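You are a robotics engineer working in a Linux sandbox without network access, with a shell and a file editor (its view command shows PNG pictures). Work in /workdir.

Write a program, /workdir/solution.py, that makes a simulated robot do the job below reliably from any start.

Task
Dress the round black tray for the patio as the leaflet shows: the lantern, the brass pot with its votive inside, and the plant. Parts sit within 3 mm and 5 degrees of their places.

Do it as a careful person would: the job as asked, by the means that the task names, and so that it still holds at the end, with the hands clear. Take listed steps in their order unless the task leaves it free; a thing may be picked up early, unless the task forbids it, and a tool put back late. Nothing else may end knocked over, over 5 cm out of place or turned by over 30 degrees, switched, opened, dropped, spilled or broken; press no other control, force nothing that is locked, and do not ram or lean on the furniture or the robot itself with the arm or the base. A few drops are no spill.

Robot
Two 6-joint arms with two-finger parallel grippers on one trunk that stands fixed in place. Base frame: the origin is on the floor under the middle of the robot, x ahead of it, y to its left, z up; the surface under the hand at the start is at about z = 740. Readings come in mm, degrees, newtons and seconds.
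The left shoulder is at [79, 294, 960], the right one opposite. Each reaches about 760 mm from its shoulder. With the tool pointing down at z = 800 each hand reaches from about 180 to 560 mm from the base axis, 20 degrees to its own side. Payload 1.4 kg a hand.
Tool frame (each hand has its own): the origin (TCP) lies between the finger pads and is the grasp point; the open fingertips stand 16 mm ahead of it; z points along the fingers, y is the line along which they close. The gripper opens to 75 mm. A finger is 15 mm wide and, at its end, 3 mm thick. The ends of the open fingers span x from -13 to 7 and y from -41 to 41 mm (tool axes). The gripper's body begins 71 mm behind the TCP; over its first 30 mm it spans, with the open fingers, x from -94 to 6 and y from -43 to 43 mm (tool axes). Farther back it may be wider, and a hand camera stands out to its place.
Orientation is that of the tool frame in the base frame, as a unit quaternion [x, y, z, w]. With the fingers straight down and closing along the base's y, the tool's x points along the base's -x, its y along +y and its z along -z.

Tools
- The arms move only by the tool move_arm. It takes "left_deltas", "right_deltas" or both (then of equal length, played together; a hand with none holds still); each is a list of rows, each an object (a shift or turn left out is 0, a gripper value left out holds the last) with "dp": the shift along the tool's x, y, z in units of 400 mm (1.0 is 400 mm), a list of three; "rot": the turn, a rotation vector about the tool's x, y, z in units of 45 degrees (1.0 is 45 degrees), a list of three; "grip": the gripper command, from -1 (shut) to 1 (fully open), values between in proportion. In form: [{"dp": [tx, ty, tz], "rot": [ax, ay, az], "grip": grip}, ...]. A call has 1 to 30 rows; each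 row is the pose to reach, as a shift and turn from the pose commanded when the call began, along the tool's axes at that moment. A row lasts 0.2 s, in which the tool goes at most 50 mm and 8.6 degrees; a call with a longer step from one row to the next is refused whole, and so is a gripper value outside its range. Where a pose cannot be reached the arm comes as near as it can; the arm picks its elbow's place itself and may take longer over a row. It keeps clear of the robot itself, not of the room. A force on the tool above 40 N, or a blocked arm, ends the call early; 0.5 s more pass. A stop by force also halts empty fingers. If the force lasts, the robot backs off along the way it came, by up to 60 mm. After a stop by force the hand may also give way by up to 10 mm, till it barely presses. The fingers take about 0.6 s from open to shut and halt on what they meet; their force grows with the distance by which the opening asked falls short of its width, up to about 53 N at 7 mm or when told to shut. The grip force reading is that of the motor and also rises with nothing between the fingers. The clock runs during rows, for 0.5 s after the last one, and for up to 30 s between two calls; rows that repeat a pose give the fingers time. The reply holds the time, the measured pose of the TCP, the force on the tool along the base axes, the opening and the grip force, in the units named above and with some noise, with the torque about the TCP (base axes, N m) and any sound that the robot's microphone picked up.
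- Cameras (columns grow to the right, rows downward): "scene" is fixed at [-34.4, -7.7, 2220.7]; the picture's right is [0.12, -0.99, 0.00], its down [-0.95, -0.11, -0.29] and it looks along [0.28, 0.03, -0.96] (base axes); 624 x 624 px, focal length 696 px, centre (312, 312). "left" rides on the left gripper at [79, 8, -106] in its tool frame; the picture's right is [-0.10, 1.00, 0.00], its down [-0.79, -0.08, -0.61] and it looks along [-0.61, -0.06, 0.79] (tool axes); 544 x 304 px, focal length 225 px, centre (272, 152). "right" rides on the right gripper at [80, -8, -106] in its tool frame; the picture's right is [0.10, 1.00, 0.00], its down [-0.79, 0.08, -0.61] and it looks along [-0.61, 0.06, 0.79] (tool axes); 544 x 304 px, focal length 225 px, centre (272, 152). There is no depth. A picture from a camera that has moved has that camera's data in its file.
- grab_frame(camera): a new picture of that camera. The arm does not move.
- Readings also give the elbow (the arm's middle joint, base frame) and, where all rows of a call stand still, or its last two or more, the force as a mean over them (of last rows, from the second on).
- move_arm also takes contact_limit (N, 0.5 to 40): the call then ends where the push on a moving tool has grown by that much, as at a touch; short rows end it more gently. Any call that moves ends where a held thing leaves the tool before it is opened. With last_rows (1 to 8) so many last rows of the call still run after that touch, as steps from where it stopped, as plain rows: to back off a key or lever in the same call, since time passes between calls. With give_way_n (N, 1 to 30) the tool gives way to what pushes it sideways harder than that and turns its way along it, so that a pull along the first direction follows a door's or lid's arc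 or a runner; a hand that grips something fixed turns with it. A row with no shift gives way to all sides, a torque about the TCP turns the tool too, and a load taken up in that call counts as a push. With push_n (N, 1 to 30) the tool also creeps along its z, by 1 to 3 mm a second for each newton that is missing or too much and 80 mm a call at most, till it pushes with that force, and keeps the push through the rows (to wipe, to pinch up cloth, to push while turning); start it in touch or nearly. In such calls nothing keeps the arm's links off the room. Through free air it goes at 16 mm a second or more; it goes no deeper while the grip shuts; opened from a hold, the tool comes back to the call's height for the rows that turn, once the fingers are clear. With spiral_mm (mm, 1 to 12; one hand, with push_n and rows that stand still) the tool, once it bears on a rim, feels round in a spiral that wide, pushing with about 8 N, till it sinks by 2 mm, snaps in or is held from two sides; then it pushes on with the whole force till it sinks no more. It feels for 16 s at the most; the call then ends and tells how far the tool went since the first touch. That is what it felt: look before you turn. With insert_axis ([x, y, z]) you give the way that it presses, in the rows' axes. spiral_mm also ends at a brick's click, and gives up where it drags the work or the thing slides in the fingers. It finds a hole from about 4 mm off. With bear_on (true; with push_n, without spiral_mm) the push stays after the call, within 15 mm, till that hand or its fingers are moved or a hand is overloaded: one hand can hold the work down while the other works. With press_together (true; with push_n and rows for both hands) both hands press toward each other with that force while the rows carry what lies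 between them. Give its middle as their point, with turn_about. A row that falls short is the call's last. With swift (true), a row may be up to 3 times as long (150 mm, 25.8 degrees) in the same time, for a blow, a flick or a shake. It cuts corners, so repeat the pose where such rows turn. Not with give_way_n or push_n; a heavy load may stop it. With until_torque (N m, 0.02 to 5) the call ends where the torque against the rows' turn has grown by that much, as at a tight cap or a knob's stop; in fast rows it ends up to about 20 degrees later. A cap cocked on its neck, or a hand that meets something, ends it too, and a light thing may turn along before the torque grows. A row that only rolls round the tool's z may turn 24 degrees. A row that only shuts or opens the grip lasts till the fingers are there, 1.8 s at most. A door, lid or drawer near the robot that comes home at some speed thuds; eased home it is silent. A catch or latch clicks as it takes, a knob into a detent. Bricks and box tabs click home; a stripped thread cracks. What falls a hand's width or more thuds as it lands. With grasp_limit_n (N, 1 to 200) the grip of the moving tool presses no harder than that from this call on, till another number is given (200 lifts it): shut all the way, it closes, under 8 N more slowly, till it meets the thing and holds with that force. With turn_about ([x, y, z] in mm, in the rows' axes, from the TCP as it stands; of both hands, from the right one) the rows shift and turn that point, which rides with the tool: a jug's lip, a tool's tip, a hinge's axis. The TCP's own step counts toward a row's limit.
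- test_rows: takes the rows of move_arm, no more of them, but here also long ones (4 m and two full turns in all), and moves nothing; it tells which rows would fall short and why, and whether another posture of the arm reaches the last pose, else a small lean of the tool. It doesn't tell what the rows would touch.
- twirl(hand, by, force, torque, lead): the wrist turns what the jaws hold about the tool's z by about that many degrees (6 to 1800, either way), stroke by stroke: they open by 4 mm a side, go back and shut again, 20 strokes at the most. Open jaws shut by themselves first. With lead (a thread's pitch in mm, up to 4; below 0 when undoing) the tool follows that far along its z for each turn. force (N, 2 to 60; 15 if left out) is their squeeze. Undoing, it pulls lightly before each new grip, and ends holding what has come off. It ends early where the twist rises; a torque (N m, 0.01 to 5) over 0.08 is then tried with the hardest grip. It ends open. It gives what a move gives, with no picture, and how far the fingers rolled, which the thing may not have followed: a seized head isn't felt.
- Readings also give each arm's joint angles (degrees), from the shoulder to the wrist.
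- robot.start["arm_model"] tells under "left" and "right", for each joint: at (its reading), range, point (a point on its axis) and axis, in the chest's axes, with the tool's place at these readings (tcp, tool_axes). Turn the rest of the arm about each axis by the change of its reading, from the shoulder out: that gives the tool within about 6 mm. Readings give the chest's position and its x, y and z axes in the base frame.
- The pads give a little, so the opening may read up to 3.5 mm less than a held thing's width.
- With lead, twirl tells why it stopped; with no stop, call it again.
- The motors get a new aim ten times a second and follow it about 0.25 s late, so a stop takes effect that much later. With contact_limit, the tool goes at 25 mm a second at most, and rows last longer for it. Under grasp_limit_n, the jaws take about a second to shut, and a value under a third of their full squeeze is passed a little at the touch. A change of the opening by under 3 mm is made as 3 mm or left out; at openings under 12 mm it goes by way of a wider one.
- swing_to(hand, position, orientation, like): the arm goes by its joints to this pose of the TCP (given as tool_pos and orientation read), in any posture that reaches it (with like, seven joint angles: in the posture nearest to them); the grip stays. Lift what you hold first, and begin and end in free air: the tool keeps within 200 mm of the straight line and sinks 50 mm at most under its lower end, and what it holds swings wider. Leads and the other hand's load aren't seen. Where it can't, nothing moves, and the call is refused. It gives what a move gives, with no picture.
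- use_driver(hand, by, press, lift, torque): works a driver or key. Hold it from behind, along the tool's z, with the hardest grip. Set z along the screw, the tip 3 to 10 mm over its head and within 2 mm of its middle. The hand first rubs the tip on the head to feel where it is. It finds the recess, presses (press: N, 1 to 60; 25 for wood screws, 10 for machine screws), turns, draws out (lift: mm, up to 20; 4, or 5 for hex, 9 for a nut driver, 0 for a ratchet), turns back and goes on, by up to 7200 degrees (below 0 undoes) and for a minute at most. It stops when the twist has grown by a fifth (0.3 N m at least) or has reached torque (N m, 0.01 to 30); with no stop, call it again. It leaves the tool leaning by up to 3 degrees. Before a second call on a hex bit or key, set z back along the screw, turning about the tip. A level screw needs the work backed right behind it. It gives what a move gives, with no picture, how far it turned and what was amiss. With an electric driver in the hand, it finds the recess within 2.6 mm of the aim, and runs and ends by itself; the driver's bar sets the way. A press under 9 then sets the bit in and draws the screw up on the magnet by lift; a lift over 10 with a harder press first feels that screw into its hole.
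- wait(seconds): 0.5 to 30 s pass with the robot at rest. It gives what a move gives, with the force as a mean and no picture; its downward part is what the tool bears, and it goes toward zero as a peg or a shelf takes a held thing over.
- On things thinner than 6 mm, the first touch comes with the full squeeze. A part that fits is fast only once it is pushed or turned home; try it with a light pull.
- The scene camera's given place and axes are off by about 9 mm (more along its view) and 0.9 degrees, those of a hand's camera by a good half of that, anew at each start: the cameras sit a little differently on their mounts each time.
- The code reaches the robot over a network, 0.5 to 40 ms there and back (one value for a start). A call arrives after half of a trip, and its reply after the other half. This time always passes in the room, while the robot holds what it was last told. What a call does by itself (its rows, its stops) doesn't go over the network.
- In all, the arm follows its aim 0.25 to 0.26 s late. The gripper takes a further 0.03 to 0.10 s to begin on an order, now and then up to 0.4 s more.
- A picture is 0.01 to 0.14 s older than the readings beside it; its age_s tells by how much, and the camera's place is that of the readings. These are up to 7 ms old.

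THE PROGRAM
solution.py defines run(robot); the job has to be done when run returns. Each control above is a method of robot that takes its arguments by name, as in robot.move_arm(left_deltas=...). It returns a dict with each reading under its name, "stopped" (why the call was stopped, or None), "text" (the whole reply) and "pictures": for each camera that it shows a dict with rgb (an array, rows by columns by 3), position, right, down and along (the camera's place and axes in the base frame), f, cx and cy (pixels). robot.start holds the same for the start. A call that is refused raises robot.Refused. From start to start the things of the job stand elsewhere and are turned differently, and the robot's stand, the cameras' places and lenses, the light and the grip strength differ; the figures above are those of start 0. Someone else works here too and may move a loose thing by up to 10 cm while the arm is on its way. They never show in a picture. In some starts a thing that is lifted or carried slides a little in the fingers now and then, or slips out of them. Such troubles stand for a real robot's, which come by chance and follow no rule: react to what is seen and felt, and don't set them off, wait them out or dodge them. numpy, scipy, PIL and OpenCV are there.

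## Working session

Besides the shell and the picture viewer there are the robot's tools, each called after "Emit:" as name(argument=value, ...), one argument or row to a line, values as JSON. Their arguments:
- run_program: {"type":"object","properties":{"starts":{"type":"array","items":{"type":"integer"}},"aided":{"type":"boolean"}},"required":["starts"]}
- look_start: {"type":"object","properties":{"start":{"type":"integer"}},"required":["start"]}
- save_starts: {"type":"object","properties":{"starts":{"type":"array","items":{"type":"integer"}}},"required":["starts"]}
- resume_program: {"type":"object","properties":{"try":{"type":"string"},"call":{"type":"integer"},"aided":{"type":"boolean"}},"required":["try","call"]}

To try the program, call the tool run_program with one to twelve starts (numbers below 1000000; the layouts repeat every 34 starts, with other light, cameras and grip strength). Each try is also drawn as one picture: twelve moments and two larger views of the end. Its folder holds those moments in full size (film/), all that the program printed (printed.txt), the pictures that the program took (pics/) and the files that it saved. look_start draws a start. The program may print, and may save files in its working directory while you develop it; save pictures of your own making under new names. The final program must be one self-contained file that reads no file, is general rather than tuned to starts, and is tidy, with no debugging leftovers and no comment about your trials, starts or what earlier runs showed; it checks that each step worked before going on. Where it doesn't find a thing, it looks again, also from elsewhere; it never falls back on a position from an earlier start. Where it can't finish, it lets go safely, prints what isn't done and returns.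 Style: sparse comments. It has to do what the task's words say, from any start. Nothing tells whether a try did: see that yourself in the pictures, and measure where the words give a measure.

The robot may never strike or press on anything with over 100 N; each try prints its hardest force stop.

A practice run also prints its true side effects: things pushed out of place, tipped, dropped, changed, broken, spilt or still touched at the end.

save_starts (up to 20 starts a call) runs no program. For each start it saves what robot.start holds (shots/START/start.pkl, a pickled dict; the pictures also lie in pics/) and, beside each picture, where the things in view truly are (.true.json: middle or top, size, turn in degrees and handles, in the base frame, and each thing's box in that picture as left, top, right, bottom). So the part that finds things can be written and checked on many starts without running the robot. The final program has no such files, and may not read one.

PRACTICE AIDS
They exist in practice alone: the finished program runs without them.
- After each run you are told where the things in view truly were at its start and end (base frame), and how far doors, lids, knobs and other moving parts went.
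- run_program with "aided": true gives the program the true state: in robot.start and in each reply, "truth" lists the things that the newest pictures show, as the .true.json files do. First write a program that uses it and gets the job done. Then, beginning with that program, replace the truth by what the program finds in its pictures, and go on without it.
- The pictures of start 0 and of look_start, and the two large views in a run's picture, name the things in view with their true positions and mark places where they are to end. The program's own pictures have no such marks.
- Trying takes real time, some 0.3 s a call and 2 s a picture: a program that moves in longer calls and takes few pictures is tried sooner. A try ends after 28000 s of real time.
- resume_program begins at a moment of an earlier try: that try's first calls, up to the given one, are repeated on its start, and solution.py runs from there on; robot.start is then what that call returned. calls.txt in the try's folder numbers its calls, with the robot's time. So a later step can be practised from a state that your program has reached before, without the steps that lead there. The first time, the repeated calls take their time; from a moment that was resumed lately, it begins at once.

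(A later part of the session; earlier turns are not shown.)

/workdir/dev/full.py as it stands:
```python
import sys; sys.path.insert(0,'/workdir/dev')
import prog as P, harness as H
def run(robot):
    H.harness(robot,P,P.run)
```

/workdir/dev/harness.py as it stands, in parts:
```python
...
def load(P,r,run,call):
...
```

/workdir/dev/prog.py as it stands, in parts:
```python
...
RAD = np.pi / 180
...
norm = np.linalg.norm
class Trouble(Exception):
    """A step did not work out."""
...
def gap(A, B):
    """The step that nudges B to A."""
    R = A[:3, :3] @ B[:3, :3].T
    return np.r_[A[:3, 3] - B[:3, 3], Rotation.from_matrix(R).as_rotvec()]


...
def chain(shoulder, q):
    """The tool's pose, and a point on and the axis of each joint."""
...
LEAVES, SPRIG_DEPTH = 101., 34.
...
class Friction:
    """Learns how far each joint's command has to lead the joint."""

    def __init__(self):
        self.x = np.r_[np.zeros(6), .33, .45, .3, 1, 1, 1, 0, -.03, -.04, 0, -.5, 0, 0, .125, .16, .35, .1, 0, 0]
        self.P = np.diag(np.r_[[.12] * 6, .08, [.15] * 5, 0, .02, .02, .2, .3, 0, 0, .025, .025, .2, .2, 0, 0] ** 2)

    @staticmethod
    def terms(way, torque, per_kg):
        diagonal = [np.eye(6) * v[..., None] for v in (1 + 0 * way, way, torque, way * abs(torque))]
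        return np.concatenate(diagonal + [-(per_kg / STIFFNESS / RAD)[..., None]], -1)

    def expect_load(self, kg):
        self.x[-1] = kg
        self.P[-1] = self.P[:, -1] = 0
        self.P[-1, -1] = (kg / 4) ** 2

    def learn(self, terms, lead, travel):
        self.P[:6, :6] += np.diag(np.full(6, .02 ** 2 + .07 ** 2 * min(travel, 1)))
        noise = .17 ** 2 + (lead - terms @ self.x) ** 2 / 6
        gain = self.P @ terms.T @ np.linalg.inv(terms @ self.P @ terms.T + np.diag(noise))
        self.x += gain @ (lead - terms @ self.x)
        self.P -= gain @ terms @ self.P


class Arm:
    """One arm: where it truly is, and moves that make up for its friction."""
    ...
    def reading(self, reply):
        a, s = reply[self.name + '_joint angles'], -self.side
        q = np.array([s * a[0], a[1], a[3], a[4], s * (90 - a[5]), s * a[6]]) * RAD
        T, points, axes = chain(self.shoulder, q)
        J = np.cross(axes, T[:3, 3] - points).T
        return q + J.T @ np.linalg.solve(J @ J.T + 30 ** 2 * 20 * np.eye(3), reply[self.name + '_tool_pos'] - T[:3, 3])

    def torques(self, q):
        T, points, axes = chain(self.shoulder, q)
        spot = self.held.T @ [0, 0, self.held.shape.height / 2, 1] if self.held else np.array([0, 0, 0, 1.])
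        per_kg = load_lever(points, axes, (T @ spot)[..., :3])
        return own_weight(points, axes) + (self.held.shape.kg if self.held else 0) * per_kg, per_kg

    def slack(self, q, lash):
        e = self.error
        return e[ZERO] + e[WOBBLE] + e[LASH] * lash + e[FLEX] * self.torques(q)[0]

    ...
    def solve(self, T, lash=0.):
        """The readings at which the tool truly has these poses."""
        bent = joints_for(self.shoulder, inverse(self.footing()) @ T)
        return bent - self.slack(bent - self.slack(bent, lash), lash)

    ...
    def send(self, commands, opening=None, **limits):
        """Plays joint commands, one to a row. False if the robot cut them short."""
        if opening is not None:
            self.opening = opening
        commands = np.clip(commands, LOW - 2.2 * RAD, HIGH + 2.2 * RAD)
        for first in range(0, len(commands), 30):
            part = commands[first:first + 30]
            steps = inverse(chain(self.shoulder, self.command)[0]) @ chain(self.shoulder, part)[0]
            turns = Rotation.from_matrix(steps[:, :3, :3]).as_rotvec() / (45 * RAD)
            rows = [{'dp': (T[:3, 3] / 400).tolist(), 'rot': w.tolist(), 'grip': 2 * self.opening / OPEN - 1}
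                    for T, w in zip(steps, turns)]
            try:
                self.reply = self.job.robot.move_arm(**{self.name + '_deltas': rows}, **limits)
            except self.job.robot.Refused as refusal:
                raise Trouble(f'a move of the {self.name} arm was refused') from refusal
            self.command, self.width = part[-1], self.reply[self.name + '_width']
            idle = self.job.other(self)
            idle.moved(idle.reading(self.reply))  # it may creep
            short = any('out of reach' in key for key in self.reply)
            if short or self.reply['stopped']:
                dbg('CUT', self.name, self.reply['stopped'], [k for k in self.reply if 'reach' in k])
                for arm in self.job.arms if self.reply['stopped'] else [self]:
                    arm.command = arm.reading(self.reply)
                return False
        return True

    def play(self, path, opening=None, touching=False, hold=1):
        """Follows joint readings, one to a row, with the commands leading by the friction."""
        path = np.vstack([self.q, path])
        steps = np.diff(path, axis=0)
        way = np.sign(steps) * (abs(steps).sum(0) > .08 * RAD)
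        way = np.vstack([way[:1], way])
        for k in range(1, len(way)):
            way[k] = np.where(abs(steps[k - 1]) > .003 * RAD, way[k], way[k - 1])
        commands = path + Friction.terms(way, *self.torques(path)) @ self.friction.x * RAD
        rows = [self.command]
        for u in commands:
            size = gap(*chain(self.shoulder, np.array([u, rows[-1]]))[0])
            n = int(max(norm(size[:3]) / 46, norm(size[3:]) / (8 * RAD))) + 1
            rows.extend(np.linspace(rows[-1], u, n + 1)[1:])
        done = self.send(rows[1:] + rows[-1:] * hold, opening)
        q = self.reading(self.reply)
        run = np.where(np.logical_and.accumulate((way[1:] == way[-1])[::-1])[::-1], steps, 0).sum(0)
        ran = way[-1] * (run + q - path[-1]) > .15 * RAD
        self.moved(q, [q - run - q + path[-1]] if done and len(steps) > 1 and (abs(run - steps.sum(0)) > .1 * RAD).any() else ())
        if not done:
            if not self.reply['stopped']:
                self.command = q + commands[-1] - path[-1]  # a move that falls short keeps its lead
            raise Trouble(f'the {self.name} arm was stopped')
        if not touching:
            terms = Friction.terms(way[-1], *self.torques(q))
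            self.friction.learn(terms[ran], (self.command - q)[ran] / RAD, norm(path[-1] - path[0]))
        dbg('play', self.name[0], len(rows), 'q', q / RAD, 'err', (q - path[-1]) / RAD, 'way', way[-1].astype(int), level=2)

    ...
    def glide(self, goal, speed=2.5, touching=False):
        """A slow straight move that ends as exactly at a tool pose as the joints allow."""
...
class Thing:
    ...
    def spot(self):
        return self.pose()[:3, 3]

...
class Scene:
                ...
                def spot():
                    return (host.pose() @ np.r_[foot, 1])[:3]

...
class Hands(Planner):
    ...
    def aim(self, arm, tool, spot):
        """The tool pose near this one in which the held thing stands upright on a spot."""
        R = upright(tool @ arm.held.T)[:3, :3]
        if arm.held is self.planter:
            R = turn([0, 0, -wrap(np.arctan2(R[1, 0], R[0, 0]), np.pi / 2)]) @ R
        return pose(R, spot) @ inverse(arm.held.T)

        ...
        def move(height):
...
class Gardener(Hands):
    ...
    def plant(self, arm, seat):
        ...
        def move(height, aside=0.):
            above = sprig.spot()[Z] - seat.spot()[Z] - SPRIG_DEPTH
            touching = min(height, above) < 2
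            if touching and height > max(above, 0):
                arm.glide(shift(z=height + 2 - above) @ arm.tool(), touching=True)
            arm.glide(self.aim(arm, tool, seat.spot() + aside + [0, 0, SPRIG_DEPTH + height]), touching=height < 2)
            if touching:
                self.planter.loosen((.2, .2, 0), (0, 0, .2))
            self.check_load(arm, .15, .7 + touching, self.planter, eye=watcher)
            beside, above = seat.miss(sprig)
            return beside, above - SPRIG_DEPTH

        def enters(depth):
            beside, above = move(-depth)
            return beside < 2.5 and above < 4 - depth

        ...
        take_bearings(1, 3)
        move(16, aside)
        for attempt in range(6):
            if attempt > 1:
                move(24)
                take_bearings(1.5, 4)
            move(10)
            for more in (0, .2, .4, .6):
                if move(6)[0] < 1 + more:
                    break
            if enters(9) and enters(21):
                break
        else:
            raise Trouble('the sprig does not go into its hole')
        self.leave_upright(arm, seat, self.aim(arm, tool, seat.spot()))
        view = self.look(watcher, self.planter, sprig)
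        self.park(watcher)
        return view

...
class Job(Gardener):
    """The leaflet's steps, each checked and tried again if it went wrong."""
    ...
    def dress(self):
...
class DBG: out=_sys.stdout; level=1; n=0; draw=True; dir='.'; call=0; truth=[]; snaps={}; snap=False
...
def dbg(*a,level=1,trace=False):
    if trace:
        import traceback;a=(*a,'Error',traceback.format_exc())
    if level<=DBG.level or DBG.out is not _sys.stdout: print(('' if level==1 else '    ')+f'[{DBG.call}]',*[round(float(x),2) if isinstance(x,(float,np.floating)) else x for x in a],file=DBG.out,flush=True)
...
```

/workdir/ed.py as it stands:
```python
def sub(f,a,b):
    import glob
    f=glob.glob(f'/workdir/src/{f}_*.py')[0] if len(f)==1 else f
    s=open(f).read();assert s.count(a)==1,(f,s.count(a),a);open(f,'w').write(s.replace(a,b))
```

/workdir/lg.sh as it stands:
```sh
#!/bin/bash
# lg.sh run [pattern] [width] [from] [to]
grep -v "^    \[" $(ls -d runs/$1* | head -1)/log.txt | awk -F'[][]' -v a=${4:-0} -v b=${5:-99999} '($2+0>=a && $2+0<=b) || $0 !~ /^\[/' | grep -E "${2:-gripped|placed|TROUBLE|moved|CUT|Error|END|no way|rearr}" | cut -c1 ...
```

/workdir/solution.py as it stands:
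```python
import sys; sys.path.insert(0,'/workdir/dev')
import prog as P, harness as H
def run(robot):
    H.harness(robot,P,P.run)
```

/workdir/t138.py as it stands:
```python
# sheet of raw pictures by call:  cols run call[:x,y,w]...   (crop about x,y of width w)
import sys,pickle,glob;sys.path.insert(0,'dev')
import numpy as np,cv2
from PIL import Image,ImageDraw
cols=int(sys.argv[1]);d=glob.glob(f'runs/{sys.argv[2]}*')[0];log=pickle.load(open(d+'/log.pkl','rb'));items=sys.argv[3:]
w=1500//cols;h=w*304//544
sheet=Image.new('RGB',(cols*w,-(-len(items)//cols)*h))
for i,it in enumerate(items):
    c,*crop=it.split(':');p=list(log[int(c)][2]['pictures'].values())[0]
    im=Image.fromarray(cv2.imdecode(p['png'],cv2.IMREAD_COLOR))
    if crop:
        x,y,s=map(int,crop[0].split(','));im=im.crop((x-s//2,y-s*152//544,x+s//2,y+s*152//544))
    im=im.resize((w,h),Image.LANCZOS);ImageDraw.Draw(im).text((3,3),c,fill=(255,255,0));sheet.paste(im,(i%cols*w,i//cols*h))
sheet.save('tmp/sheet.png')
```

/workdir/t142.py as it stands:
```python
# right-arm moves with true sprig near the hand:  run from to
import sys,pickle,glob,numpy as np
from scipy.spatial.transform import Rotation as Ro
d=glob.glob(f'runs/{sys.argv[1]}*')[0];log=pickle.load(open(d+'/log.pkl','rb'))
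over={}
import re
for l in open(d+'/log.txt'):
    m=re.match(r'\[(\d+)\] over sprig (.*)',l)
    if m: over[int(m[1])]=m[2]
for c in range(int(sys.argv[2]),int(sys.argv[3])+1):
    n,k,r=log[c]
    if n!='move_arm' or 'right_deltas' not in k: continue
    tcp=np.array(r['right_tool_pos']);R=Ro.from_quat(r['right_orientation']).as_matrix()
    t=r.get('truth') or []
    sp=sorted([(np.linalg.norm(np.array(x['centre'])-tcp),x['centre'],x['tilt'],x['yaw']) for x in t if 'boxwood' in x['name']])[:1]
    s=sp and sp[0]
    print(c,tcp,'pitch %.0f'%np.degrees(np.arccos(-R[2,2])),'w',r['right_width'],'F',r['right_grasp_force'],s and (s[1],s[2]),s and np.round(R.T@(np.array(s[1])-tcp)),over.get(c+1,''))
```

```bash
cd /workdir; cat src/a_geom.py
```

```text
"""Dress the patio tray as its leaflet shows.

Both arms calibrate themselves from their hand cameras while they work: one Kalman filter holds
the arms' errors and the poses of all parts, and is fed by the parts' outlines in the pictures.
Lengths are in mm, angles in radians, poses are 4 x 4 matrices.
"""
import contextlib
import functools
import itertools

import cv2
import numpy as np
from scipy.linalg import block_diag
from scipy.spatial.transform import Rotation

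RAD = np.pi / 180
TABLE = 740.
X, Y, Z = 0, 1, 2
UP = np.array([0, 0, 1.])
norm = np.linalg.norm


class Trouble(Exception):
    """A step did not work out."""


# ---------------------------------------------------------------- poses

def spin(axis, angle):
    angle = np.asarray(angle, float)
    i, j = (axis + 1) % 3, (axis + 2) % 3
    T = np.tile(np.eye(4), angle.shape + (1, 1))
    T[..., i, i] = T[..., j, j] = np.cos(angle)
    T[..., j, i] = np.sin(angle)
    T[..., i, j] = -T[..., j, i]
    return T


def shift(x=0., y=0., z=0.):
    p = np.stack(np.broadcast_arrays(x, y, z), -1)
    T = np.tile(np.eye(4), p.shape[:-1] + (1, 1))
    T[..., :3, 3] = p
    return T


def pose(R, p):
    T = np.tile(np.eye(4), np.broadcast_shapes(np.shape(R)[:-2], np.shape(p)[:-1]) + (1, 1))
    T[..., :3, :3], T[..., :3, 3] = R, p
    return T


def inverse(T):
    R = T[..., :3, :3].swapaxes(-1, -2)
    return pose(R, -(R @ T[..., :3, 3:])[..., 0])


def carry(T, points):
    return points @ T[..., :3, :3].swapaxes(-1, -2) + T[..., None, :3, 3]


def turn(vector):
    return Rotation.from_rotvec(vector).as_matrix()


def nudged(T, step):
    """T shifted and turned about its own origin, along its parent's axes."""
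    step = np.asarray(step, float)
    return pose(turn(step[..., 3:]) @ T[..., :3, :3], T[..., :3, 3] + step[..., :3])


def gap(A, B):
    """The step that nudges B to A."""
    R = A[:3, :3] @ B[:3, :3].T
    return np.r_[A[:3, 3] - B[:3, 3], Rotation.from_matrix(R).as_rotvec()]


def along(axis, origin):
    """A pose whose z is this axis, with its y level."""
    return shift(*origin) @ spin(Z, np.arctan2(axis[Y], axis[X])) @ spin(Y, np.arccos(np.clip(axis[Z], -1, 1)))


def upright(T):
    """A pose tipped about its origin until its z points up."""
    return pose(turn(np.cross(T[:3, 2], UP)) @ T[:3, :3], T[:3, 3])


def lever(offset):
    """Maps a step about one point to the same step about a point this far from it."""
    M = np.eye(6)
    M[:3, 3:] = np.cross(np.eye(3), offset).T
    return M


def both(R):
    return block_diag(R[:3, :3], R[:3, :3])


def unit(v):
    return v / np.maximum(norm(v, axis=-1, keepdims=True), 1e-9)


def wrap(angle, period=2 * np.pi):
    return (angle + period / 2) % period - period / 2


def sigmas(mm, degrees):
    return np.r_[np.broadcast_to(mm, 3), np.broadcast_to(degrees, 3) * RAD]


def grid(*axes):
    return [a.ravel() for a in np.meshgrid(*axes, indexing='ij')]


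# ---------------------------------------------------------------- kinematics

OFFSET, UPPER, FORE, WRIST, CRANK = 20., 264., 252.24, 74., 13.76 * RAD
TCP = np.array([44., 0., 166.3])
LOW = np.array([-130, -84, 7, -85.5, -85.5, -115]) * RAD
HIGH = np.array([130, 114, 171, 85.5, 85.5, 115]) * RAD
STRETCHED = 29 * RAD


def chain(shoulder, q):
    """The tool's pose, and a point on and the axis of each joint."""
    swing = spin(Z, q[..., 0])
    out, side, up = (swing[..., :3, k] for k in range(3))
    pitch = q[..., 1] + q[..., 2] + q[..., 3]
    points = [shoulder + 0 * out, shoulder + OFFSET * out]
    for length, a in ((UPPER, q[..., 1]), (FORE, q[..., 1] + q[..., 2] - CRANK), (WRIST, pitch)):
        points.append(points[-1] + length * (out * np.sin(a)[..., None] + up * np.cos(a)[..., None]))
    link = swing @ spin(Y, pitch)
    T = link @ spin(X, -q[..., 4]) @ spin(Z, q[..., 5])
    T[..., :3, 3] = points[-1] + T[..., :3, :3] @ TCP
    axes = [up, side, side, side, -link[..., :3, 0], T[..., :3, 2]]
    return T, np.stack(points + points[-1:], -2), np.stack(axes, -2)


def joints_for(shoulder, T):
    """Joint angles for tool poses; NaN where they are too far."""
    w = T[..., :3, 3] - T[..., :3, :3] @ TCP - shoulder
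    swing = np.arctan2(w[..., Y], w[..., X])
    M = spin(Z, -swing) @ T
    pitch = np.arctan2(M[..., 0, 2], M[..., 2, 2]) % (2 * np.pi)
    u = np.hypot(w[..., X], w[..., Y]) - OFFSET - WRIST * np.sin(pitch)
    v = w[..., Z] - WRIST * np.cos(pitch)
    c = (u * u + v * v - UPPER ** 2 - FORE ** 2) / (2 * UPPER * FORE)
    bend = np.arccos(np.where(abs(c) <= 1, c, np.nan))
    lift = np.arctan2(u, v) - np.arctan2(FORE * np.sin(bend), UPPER + FORE * c)
    return np.stack([swing, lift, bend + CRANK, pitch - lift - bend - CRANK,
                     np.arcsin(np.clip(M[..., 1, 2], -1, 1)), np.arctan2(M[..., 1, 0], M[..., 1, 1])], -1)


def within(q, spare=0.):
    return ((q > LOW + spare) & (q < HIGH - spare) & (q[..., 2:3] > STRETCHED + spare)).all(-1)


def load_lever(points, axes, spot):
    """Torque at each joint (N m) from one kilogram at this spot."""
    return (np.cross(spot[..., None, :] - points, [0, 0, -9.8e-3]) * axes).sum(-1)


def own_weight(points, axes):
    p = [points[..., k, :] for k in range(5)]
    lumps = ((1.2, (p[1] + p[2]) / 2, 2), (1., (p[2] + p[3]) / 2, 3), (.5, p[3], 3), (.9, p[4] + 60 * axes[..., 5, :], 5))
    return sum(kg * load_lever(points, axes, spot) * (np.arange(6) < last) for kg, spot, last in lumps)


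class Belief:
    """The joint covariance of all that is estimated. Each owner takes its corrections by nudge()."""

    def __init__(self):
        self.P = np.zeros((0, 0))
        self.owners = []

    def add(self, owner, sigma):
        self.owners.append(owner)
        self.P = block_diag(self.P, np.diag(np.square(sigma)))
        return np.arange(len(self.P) - len(sigma), len(self.P))

    def reset(self, index, sigma):
        self.P[index] = self.P[:, index] = 0
        self.loosen(index, sigma)

    def loosen(self, index, sigma):
        self.P[index, index] += np.square(sigma)

    def remap(self, index, J):
        self.P[index] = J @ self.P
        self.P[:, index] = self.P @ J.T

    def fuse(self, measure, H):
        """measure() gives what is still unexplained and its Jacobian; H is its information."""
        total = np.zeros(len(self.P))
        for _ in range(3):
            left, J = measure()
            PJ = self.P @ J.T
            gain = PJ @ np.linalg.solve(np.eye(len(H)) + H @ J @ PJ, H)
            step = gain @ (left + J @ total) - total
            total += step
            for owner in self.owners:
                owner.nudge(step[owner.index])
        self.P -= gain @ PJ.T
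        self.P = (self.P + self.P.T) / 2
```

```bash
cd /workdir; grep -h "END cpu" runs/040*/log.txt; python - <<'E'
import pickle,glob,os
for d in sorted(glob.glob('/workdir/runs/03[3-6]*')+glob.glob('/workdir/runs/040*')):
    if 'CUT' not in open(d+'/log.txt').read(): continue
    log=pickle.load(open(d+'/log.pkl','rb'))
    for c,(n,k,r) in enumerate(log):
        for l in r['text'].splitlines():
            if 'out of reach' in l or 'passed its limit' in l or 'blocked' in l: print(d[-12:],c,l.replace('out of reach, approached as far as the arm can','')[:170])
E
cat > t145.py <<'E'
# record the friction filter's inputs by replaying a run
import sys,pickle,glob;sys.path.insert(0,'dev')
import numpy as np,cv2,prog as P,harness as H
for run in sys.argv[1:]:
    d=glob.glob(f'runs/{run}*')[0];log=pickle.load(open(d+'/log.pkl','rb'));out=[]
    class Rb:
        class Refused(Exception): pass
        start=log[0][2];k=0
        def __getattr__(s,n):
            if n.startswith('__'): raise AttributeError(n)
            def f(**k):
                Rb.k+=1
                if Rb.k>=len(log) or log[Rb.k][0]!=n: raise SystemExit
                r=log[Rb.k][2]
                return dict(r,pictures={c:dict(p,rgb=cv2.imdecode(p['png'],cv2.IMREAD_COLOR)) for c,p in r.get('pictures',{}).items()})
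            return f
    P.DBG.out=open('/dev/null','w');P.DBG.snap=False
    learn,expect=P.Friction.learn,P.Friction.expect_load
    def l2(s,terms,lead,travel):
        f=sys._getframe(1).f_locals
        out.append(('learn',f['self'].name,Rb.k,f['terms'].copy(),f['ran'].copy(),(f['self'].command-f['q'])/P.RAD,travel,f['q'].copy(),f['self'].command.copy()));learn(s,terms,lead,travel)
    def e2(s,kg):
        f=sys._getframe(1).f_locals;arm=[a for a in J[0].arms if a.friction is s][0];out.append(('load',arm.name,Rb.k,kg));expect(s,kg)
    send=P.Arm.send
    def s2(s,*a,**k):
        ok=send(s,*a,**k)
        if not ok:
            for arm in s.job.arms if s.reply['stopped'] else [s]: out.append(('cut',arm.name,Rb.k,arm.command.copy()))
        return ok
    P.Friction.learn,P.Friction.expect_load,P.Arm.send=l2,e2,s2
    J=[P.Job(Rb())]
    try: J[0].dress()
    except (SystemExit,P.Trouble): pass
    P.Friction.learn,P.Friction.expect_load,P.Arm.send=learn,expect,send
    print(run,Rb.k,len(log),len(out),flush=True);pickle.dump(out,open(f'tmp/fr_{run}.pkl','wb'))
E
cp dev/prog.py tmp/prog_040.py
(OMP_NUM_THREADS=1 timeout 560 python t145.py 040_start415 040_start420 > tmp/a.txt 2>&1 &) ; OMP_NUM_THREADS=1 timeout 560 python t145.py 040_start433 040_start428 2>&1 | tail -5; cat tmp/a.txt | tail -5
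```

```text
[1183] END cpu 181.04 calls 1183
[693] END cpu 122.8 calls 693
[634] END cpu 109.24 calls 634
[902] END cpu 145.68 calls 902
[633] END cpu 110.88 calls 633
[601] END cpu 103.25 calls 601
[358] END cpu 98.17 calls 358
[656] END cpu 113.18 calls 656
[645] END cpu 108.6 calls 645
[1321] END cpu 192.42 calls 1321
034_start333 421 right hand : row 7 (row 7: the arm would meet the robot's body; short by 7.0 mm and 0.0 degrees)
035_start367 461 right hand : row 6 (row 6: the arm would meet the robot's body; short by 3.0 mm and 0.0 degrees)
036_start403 823 right hand : row 6 (row 6: the arm would meet the robot's body; short by 6.0 mm and 0.0 degrees)
036_start403 834 right hand : row 7 (row 7: the arm would meet the robot's body; short by 5.0 mm and 0.0 degrees)
036_start403 845 right hand : row 6 (row 6: the arm would meet the robot's body; short by 6.0 mm and 0.0 degrees)
036_start403 856 right hand : row 6 (row 6: the arm would meet the robot's body; short by 3.0 mm and 0.0 degrees)
040_start415 465 right hand : row 6 (row 6: the arm would meet the other arm; short by 16.0 mm and 3.0 degrees)
040_start415 466 right hand : row 2 (row 2: the arm would meet the other arm; short by 3.0 mm and 1.0 degrees)
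040_start415 823 right hand : row 4 (row 4: the arm can't take that pose from this posture; short by 11.0 mm and 1.0 degrees)
040_start420 654 left hand : row 18 (row 18: the arm would meet the robot's body; short by 10.0 mm and 2.0 degrees)
040_start433 510 stopped in row 14 (right hand): the force on the tool passed its limit at 40 N (the readings are from after the stop); the commanded pose is now the measured one
040_start433 1320 1322 506
040_start428 600 602 246
040_start415 1182 1184 471
```

```bash
cd /workdir; cat tmp/a.txt | tail -2; cat > t146.py <<'E'
import sys,pickle,glob;sys.path.insert(0,'dev')
import numpy as np,prog as P
from prog import RAD,chain,norm
def J_of(name,q):
    sh=np.array([60.,300.*(1 if name=='left' else -1),960.]);T,points,axes=chain(sh,q)
    return np.c_[np.cross(axes,sh+[400,0,-100]-points),axes*250].T*RAD   # mm per degree
def run(data,name,s0,scut,damp=.3,robust=1):
    F=P.Friction();x=np.r_[F.x,np.zeros(6)];C=P.block_diag(F.P,np.zeros((6,6)));segs=[[]];first=True
    for e in data:
        if e[1]!=name: continue
        if e[0]=='load': x[24]=e[3];C[24]=C[:,24]=0;C[24,24]=(e[3]/4)**2
        elif e[0]=='cut':
            J=J_of(name,e[3]);C[25:,25:]+=scut**2*(J@J.T+4*np.eye(6));segs.append([])
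        else:
            _,_,k,terms,ran,lead,travel,q,cmd=e
            J=J_of(name,cmd)
            if first: C[25:,25:]+=s0**2*(J@J.T+4*np.eye(6));first=False
            Ji=np.linalg.solve(J.T@J+damp**2*np.eye(6),J.T)
            Hm=np.c_[terms,-Ji][ran];r=lead[ran]-Hm@x
            full=np.full(6,np.nan);full[ran]=r;segs[-1].append(full)
            C[:6,:6]+=np.diag(np.full(6,.02**2+.07**2*min(travel,1)))
            exp=np.diag(Hm[:,25:]@C[25:,25:]@Hm[:,25:].T)
            noise=.17**2+np.maximum(r**2-robust*exp,0)/6
            G=C@Hm.T@np.linalg.inv(Hm@C@Hm.T+np.diag(noise));x+=G@r;C-=G@Hm@C
    return [np.array(s) for s in segs if len(s)>3],x[25:]
np.set_printoptions(precision=2,suppress=True,linewidth=200)
for f in sorted(glob.glob('tmp/fr_*.pkl')):
    data=pickle.load(open(f,'rb'))
    for name in 'left','right':
        print(f[-12:-4],name)
        for s0,sc,rb in (0,0,0),(0,1.5,0),(0,1.5,3),(.5,1.5,3),(.5,2.5,3):
            segs,d=run(data,name,s0,sc,robust=rb)
            print('  ',s0,sc,rb,' | '.join(f'n{len(s)} rms {np.sqrt(np.nanmean(s[2:]**2)):.3f} first '+str(np.sqrt(np.nanmean(s[:4]**2,1))) for s in segs),d.round(0))
E
OMP_NUM_THREADS=1 python -W ignore t146.py
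```

```text
040_start415 1182 1184 471
040_start420 690 694 280
start415 left
   0 0 0 n210 rms 0.292 first [0.14 0.23 0.19 0.59] [0. 0. 0. 0. 0. 0.]
   0 1.5 0 n210 rms 0.292 first [0.14 0.23 0.19 0.59] [0. 0. 0. 0. 0. 0.]
   0 1.5 3 n210 rms 0.292 first [0.14 0.23 0.19 0.59] [0. 0. 0. 0. 0. 0.]
   0.5 1.5 3 n210 rms 0.297 first [0.14 0.28 0.26 0.53] [-0.  1.  0.  0.  0.  0.]
   0.5 2.5 3 n210 rms 0.297 first [0.14 0.28 0.26 0.53] [-0.  1.  0.  0.  0.  0.]
start415 right
   0 0 0 n46 rms 0.277 first [0.2  0.4  0.14 0.27] | n59 rms 0.916 first [0.61 1.27 0.33 1.04] | n107 rms 0.828 first [1.73 1.68 2.32 0.45] [0. 0. 0. 0. 0. 0.]
   0 1.5 0 n46 rms 0.277 first [0.2  0.4  0.14 0.27] | n59 rms 0.470 first [0.61 0.33 0.39 0.3 ] | n107 rms 0.401 first [3.39 1.31 0.39 1.01] [ 3.  1. -3. -2. -4.  4.]
   0 1.5 3 n46 rms 0.277 first [0.2  0.4  0.14 0.27] | n59 rms 0.476 first [0.61 0.34 0.45 0.33] | n107 rms 0.415 first [3.38 0.84 0.54 1.2 ] [ 3.  1. -2. -2. -4.  4.]
   0.5 1.5 3 n46 rms 0.293 first [0.2  0.49 0.22 0.25] | n59 rms 0.470 first [0.63 0.36 0.44 0.35] | n107 rms 0.414 first [3.39 0.84 0.53 1.21] [ 3.  1. -2. -2. -4.  4.]
   0.5 2.5 3 n46 rms 0.293 first [0.2  0.49 0.22 0.25] | n59 rms 0.470 first [0.63 0.36 0.44 0.35] | n107 rms 0.432 first [3.39 0.84 0.53 1.3 ] [ 3.  1. -2. -2. -4.  4.]
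start420 left
   0 0 0 n104 rms 0.249 first [0.23 0.17 0.14 0.23] | n5 rms 2.377 first [2.02 3.52 2.07 2.67] [0. 0. 0. 0. 0. 0.]
   0 1.5 0 n104 rms 0.249 first [0.23 0.17 0.14 0.23] | n5 rms 0.349 first [2.02 1.86 0.34 0.33] [ -6.   1. -17.   9.  16.  -4.]
   0 1.5 3 n104 rms 0.249 first [0.23 0.17 0.14 0.23] | n5 rms 0.384 first [2.02 1.31 0.38 0.35] [ -8.   1. -20.   9.  18.  -5.]
   0.5 1.5 3 n104 rms 0.248 first [0.23 0.31 0.18 0.16] | n5 rms 0.377 first [2.05 1.25 0.4  0.32] [ -8.   1. -20.   9.  18.  -5.]
   0.5 2.5 3 n104 rms 0.248 first [0.23 0.31 0.18 0.16] | n5 rms 0.387 first [2.05 1.22 0.35 0.35] [ -8.   2. -20.  10.  18.  -5.]
start420 right
   0 0 0 n136 rms 0.233 first [0.14 0.27 0.13 0.23] [0. 0. 0. 0. 0. 0.]
   0 1.5 0 n136 rms 0.233 first [0.14 0.27 0.13 0.23] [0. 0. 0. 0. 0. 0.]
   0 1.5 3 n136 rms 0.233 first [0.14 0.27 0.13 0.23] [0. 0. 0. 0. 0. 0.]
   0.5 1.5 3 n136 rms 0.233 first [0.14 0.29 0.15 0.23] [ 0.  0.  0.  0. -0. -0.]
   0.5 2.5 3 n136 rms 0.233 first [0.14 0.29 0.15 0.23] [ 0.  0.  0.  0. -0. -0.]
start428 left
   0 0 0 n83 rms 0.236 first [0.15 0.16 0.32 0.11] [0. 0. 0. 0. 0. 0.]
   0 1.5 0 n83 rms 0.236 first [0.15 0.16 0.32 0.11] [0. 0. 0. 0. 0. 0.]
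   0 1.5 3 n83 rms 0.236 first [0.15 0.16 0.32 0.11] [0. 0. 0. 0. 0. 0.]
   0.5 1.5 3 n83 rms 0.227 first [0.15 0.4  0.31 0.22] [-1.  1.  0.  0.  0.  0.]
   0.5 2.5 3 n83 rms 0.227 first [0.15 0.4  0.31 0.22] [-1.  1.  0.  0.  0.  0.]
start428 right
   0 0 0 n135 rms 0.205 first [0.23 0.18 0.13 0.19] [0. 0. 0. 0. 0. 0.]
   0 1.5 0 n135 rms 0.205 first [0.23 0.18 0.13 0.19] [0. 0. 0. 0. 0. 0.]
   0 1.5 3 n135 rms 0.205 first [0.23 0.18 0.13 0.19] [0. 0. 0. 0. 0. 0.]
   0.5 1.5 3 n135 rms 0.211 first [0.23 0.28 0.22 0.27] [ 0.  1. -0.  0. -0.  1.]
   0.5 2.5 3 n135 rms 0.211 first [0.23 0.28 0.22 0.27] [ 0.  1. -0.  0. -0.  1.]
start433 left
   0 0 0 n77 rms 0.247 first [0.17 0.21 0.24 0.41] | n56 rms 0.293 first [0.14 0.16 0.14 0.2 ] [0. 0. 0. 0. 0. 0.]
   0 1.5 0 n77 rms 0.247 first [0.17 0.21 0.24 0.41] | n56 rms 0.283 first [0.14 0.16 0.17 0.17] [-1.  1. -1. -0.  1.  1.]
   0 1.5 3 n77 rms 0.247 first [0.17 0.21 0.24 0.41] | n56 rms 0.284 first [0.14 0.16 0.18 0.16] [-1.  1. -1. -0.  1.  1.]
   0.5 1.5 3 n77 rms 0.255 first [0.17 0.31 0.27 0.45] | n56 rms 0.284 first [0.15 0.16 0.16 0.17] [-1.  1. -1. -0.  1.  1.]
   0.5 2.5 3 n77 rms 0.255 first [0.17 0.31 0.27 0.45] | n56 rms 0.284 first [0.15 0.16 0.16 0.17] [-1.  1. -1. -0.  1.  1.]
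start433 right
   0 0 0 n109 rms 0.281 first [0.23 0.26 0.23 0.48] | n216 rms 1.082 first [2.87 1.96 2.01 1.3 ] [0. 0. 0. 0. 0. 0.]
   0 1.5 0 n109 rms 0.281 first [0.23 0.26 0.23 0.48] | n216 rms 0.351 first [2.87 0.59 0.12 0.26] [  6.  -3.   7.  -3. -14.  -1.]
   0 1.5 3 n109 rms 0.281 first [0.23 0.26 0.23 0.48] | n216 rms 0.357 first [2.87 0.91 0.5  0.26] [  5.  -3.   7.  -3. -14.  -1.]
   0.5 1.5 3 n109 rms 0.289 first [0.23 0.36 0.28 0.59] | n216 rms 0.357 first [2.86 0.86 0.47 0.24] [  5.  -3.   7.  -3. -14.  -1.]
   0.5 2.5 3 n109 rms 0.289 first [0.23 0.36 0.28 0.59] | n216 rms 0.360 first [2.86 0.91 0.43 0.21] [  5.  -3.   7.  -3. -14.  -1.]
```

```bash
cd /workdir; ./lg.sh 040_start433 '.' 175 500 517 | cut -c1-170; python t142.py 040_start433 502 516; python t138.py 3 040_start433 503 505 507 509 514 516
```

```text
[501] leafy [0.93 0.53 0.13 0.08]
[501] placed sprig
[501] choose sprig None inf pitch None
[501] choose sprig None inf pitch None
[503] look 218 right sprg:38/100 blok:41/100
[503]      | sprig true [ 601 -423  762] t90 y-64 err [-5.9 -8.1  0.2] t89.7
[505] look 219 right sprg:32/94 leat:52/92 tray:35/74 lane:14/93
[505]      | sprig true [ 601 -423  762] t90 y-64 err [-5.7 -8.1  0.1] t89.7
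[505] rearrange 1.15 37 False
[507] moved sprig 0.03 0.97 [-3.59  4.53  4.27 -0.    0.11 -0.05]
[507] look 220 right sprg:32/97 leat:33/27
[507]      | sprig true [ 601 -423  762] t90 y-64 err [ 1.7 -8.6  0.1] t89.7
[509] moved sprig 0.09 0.94 [-1.71  1.16  1.73  0.07  0.13 -0.03]
[509] look 221 right sprg:34/94 leat:24/12
[509]      | sprig true [ 601 -423  762] t90 y-64 err [  6.  -10.1   0.1] t89.6
[510] CUT right stopped in row 14 (right hand): the force on the tool passed its limit at 40 N (the readings are from after the stop); the commanded pose is now the measu
[510] TROUBLE Trouble('the right arm was stopped')
[512] choose sprig None inf pitch None
[512] choose sprig None inf pitch None
[514] moved sprig 0.0 1.0 [17.94 -4.1  -9.26  0.14 -0.09  0.31]
[514] look 222 right sprg:38/100 leat:14/50 tray:18/39
[514]      | sprig true [ 601 -423  762] t90 y-64 err [-14.   -9.3   0.2] t89.6
[516] moved sprig 0.12 1.0 [-4.08  6.66  8.86 -0.07  0.18 -0.11]
[516] look 223 right sprg:32/100 leat:38/61
[516]      | sprig true [ 601 -423  762] t90 y-64 err [-3.1 -7.2  0.3] t89.6
[516] rearrange 3.16 37 False
502 [ 578.9 -387.9  859.7] pitch 21 w 74.9 F 0.0 ([601.0, -423.0, 762.0], 90) [ 25.   9. 103.] 
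504 [ 575.1 -417.7  866.9] pitch 29 w 74.9 F 0.1 ([601.0, -423.0, 762.0], 90) [ 25.  14. 104.] 
506 [ 564.7 -436.   828.7] pitch 13 w 64.0 F 0.0 ([601.0, -423.0, 762.0], 90) [-33.  10.  69.] 
508 [ 572.4 -439.6  805.2] pitch 13 w 64.0 F 0.1 ([601.0, -423.0, 762.0], 90) [-30.  12.  44.] 
510 [ 578.7 -445.5  762.1] pitch 12 w 64.0 F 0.0 ([601.0, -423.0, 762.0], 90) [-30.  10.  -0.] 
511 [ 583.9 -446.6  767.6] pitch 14 w 64.0 F 0.0 ([601.0, -423.0, 762.0], 90) [-25.  15.   5.] 
512 [ 588.1 -438.9  835.1] pitch 17 w 64.0 F 0.0 ([601.0, -423.0, 762.0], 90) [-9. 28. 70.] 
513 [ 610.  -388.5  875.3] pitch 23 w 74.9 F 0.1 ([601.0, -423.0, 762.0], 90) [ 34.  35. 108.] 
515 [ 592.9 -409.9  881. ] pitch 23 w 74.9 F 0.1 ([601.0, -423.0, 762.0], 90) [ 33.  19. 114.] 
```

View /workdir/tmp/sheet.png

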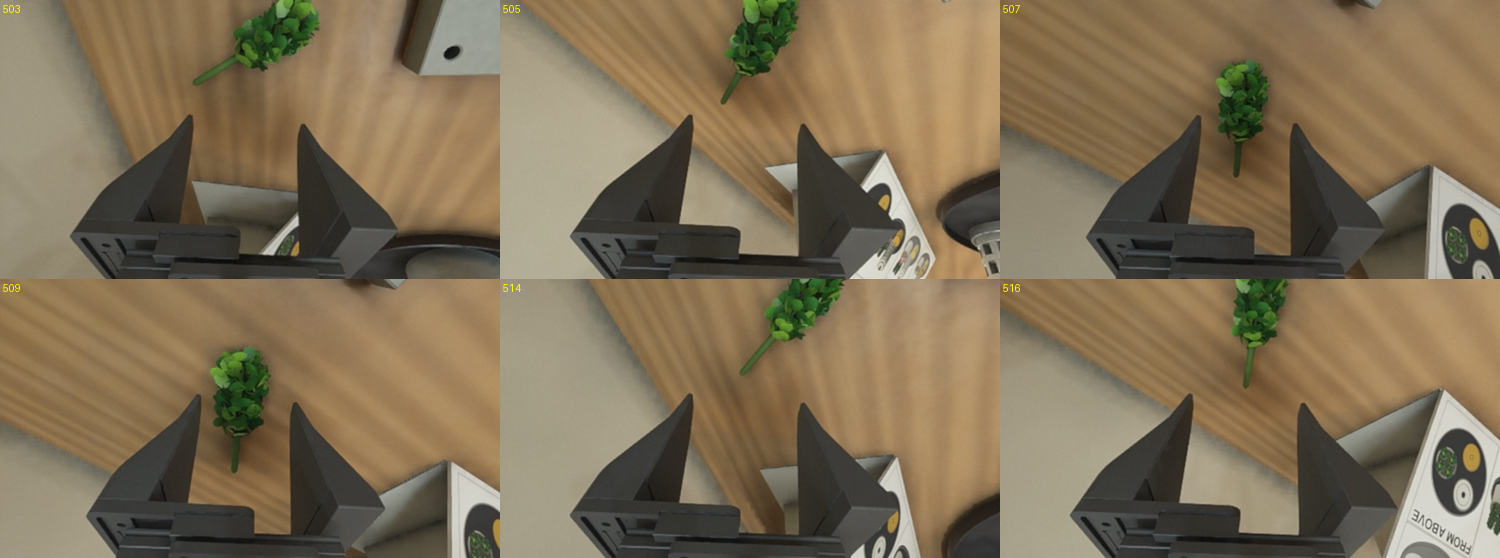

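```bash
cd /workdir; python - <<'E'
from ed import sub
sub('c','''    """Learns how far each joint's command has to lead the joint."""

    def __init__(self):
        self.x = np.r_[np.zeros(6), .33, .45, .3, 1, 1, 1, 0, -.03, -.04, 0, -.5, 0, 0, .125, .16, .35, .1, 0, 0]
        self.P = np.diag(np.r_[[.12] * 6, .08, [.15] * 5, 0, .02, .02, .2, .3, 0, 0, .025, .025, .2, .2, 0, 0] ** 2)
''','''    """Learns how far each joint's command has to lead the joint, and where a stop has left the robot's command."""

    def __init__(self):
        self.x = np.r_[np.zeros(6), .33, .45, .3, 1, 1, 1, 0, -.03, -.04, 0, -.5, 0, 0, .125, .16, .35, .1, 0, 0]
        self.P = np.diag(np.r_[[.12] * 6, .08, [.15] * 5, 0, .02, .02, .2, .3, 0, 0, .025, .025, .2, .2, 0, 0, [0] * 6] ** 2)
''')
sub('c','''        self.x[-1] = kg
        self.P[-1] = self.P[:, -1] = 0
        self.P[-1, -1] = (kg / 4) ** 2

    def learn(self, terms, lead, travel):
        self.P[:6, :6] += np.diag(np.full(6, .02 ** 2 + .07 ** 2 * min(travel, 1)))
        noise = .17 ** 2 + (lead - terms @ self.x) ** 2 / 6
        gain = self.P @ terms.T @ np.linalg.inv(terms @ self.P @ terms.T + np.diag(noise))
        self.x += gain @ (lead - terms @ self.x)
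        self.P -= gain @ terms @ self.P
''','''        k = len(self.x) - 1
        self.x[k] = kg
        self.P[k] = self.P[:, k] = 0
        self.P[k, k] = (kg / 4) ** 2

    def expect_offset(self, twists):
        self.P[-6:, -6:] += 1.5 ** 2 * (twists @ twists.T + 4 * np.eye(6))

    def learn(self, terms, twists, ran, lead, travel):
        """Learns from the joints that ran. Returns how far the robot's command is from the one assumed."""
        to_joints = np.linalg.solve(twists.T @ twists + .1 * np.eye(6), twists.T)
        H, surprise = np.c_[terms, -to_joints][ran], (lead - terms @ self.x)[ran]
        self.P[:6, :6] += np.diag(np.full(6, .02 ** 2 + .07 ** 2 * min(travel, 1)))
        gain = self.P @ H.T @ np.linalg.inv(H @ self.P @ H.T + np.diag(.17 ** 2 + surprise ** 2 / 6))
        step = gain @ surprise
        self.x += step[:-6]
        self.P -= gain @ H @ self.P
        return to_joints @ step[-6:]
''')
sub('c','''    def slack(self, q, lash):''','''    def twists(self):
        """How a degree of each joint's command shifts and turns the commanded pose, in mm."""
        _, points, axes = chain(self.shoulder, self.command)
        return np.c_[np.cross(axes, self.shoulder + [400, 0, -100] - points), 250 * axes].T * RAD

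    def slack(self, q, lash):''')
sub('c','''                    arm.command = arm.reading(self.reply)
''','''                    arm.command = arm.reading(self.reply)
                    arm.friction.expect_offset(arm.twists())
''')
sub('c','''                self.command = q + commands[-1] - path[-1]  # a move that falls short keeps its lead
''','''                self.command = q + (commands - path)[norm(path - q, axis=1).argmin()]  # a move that falls short keeps its lead
''')
sub('c','''            terms = Friction.terms(way[-1], *self.torques(q))
            self.friction.learn(terms[ran], (self.command - q)[ran] / RAD, norm(path[-1] - path[0]))
''','''            terms, lead = Friction.terms(way[-1], *self.torques(q)), (self.command - q) / RAD
            self.command = self.command + self.friction.learn(terms, self.twists(), ran, lead, norm(path[-1] - path[0])) * RAD
''')
sub('h','''            arm.glide(self.aim(arm, tool, seat.spot() + aside + [0, 0, SPRIG_DEPTH + height]), touching=height < 2)
''','''            goal = self.aim(arm, tool, seat.spot() + aside + [0, 0, SPRIG_DEPTH + height])
            dbg('turned', norm(gap(goal, tool)[3:]) / RAD)
            if norm(gap(goal, tool)[3:]) > 16 * RAD:
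                raise Trouble('the sprig has turned in the fingers')
            arm.glide(goal, touching=height < 2)
''')
sub('h','''                if move(6)[0] < 1 + more:
                    break
            if enters(9) and enters(21):
''','''                if (beside := move(6)[0]) < 1 + more:
                    break
            if beside < 2.2 + .2 * attempt and enters(9) and enters(21):
''')
E
python build.py; cat > t147.py <<'E'
# how far the hand's pitch strays during plantings, and the last miss before each entry
import sys,pickle,glob,re,numpy as np
from scipy.spatial.transform import Rotation as Ro
out=[]
for d in sorted(sum([glob.glob(f'runs/{r}*') for r in sys.argv[1:]],[])):
    log=pickle.load(open(d+'/log.pkl','rb'));cur=[]
    for l in open(d+'/log.txt'):
        m=re.match(r'\[(\d+)\] (over sprig|release|TROUBLE)',l)
        if not m: continue
        if m[2]=='over sprig':
            c=int(m[1]);r=log[c-1][2]
            if 'right_orientation' in r: cur.append(Ro.from_quat(r['right_orientation']))
        elif cur:
            a=max(np.degrees((x*cur[0].inv()).magnitude()) for x in cur);out.append((round(a),m[2][0],len(cur),d[-7:],m[1]));cur=[]
ok=[o for o in out if o[1]=='r'];print(np.bincount([o[0] for o in ok]));print([o for o in out if o[0]>=10 or o[1]=='T'])
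E
python t147.py 034 035 036 040
```

```text
[ 0 92 44  9  4  3  0  1  1  0  0  0  0  1]
[(47, 'T', 25, 'tart415', '944'), (24, 'T', 37, 'tart433', '691'), (12, 'T', 11, 'tart433', '752'), (17, 'T', 9, 'tart433', '808'), (19, 'T', 23, 'tart433', '898'), (22, 'T', 7, 'tart433', '1071'), (24, 'T', 6, 'tart433', '1118'), (15, 'T', 21, 'tart433', '1191'), (13, 'r', 25, 'tart433', '1299')]
```

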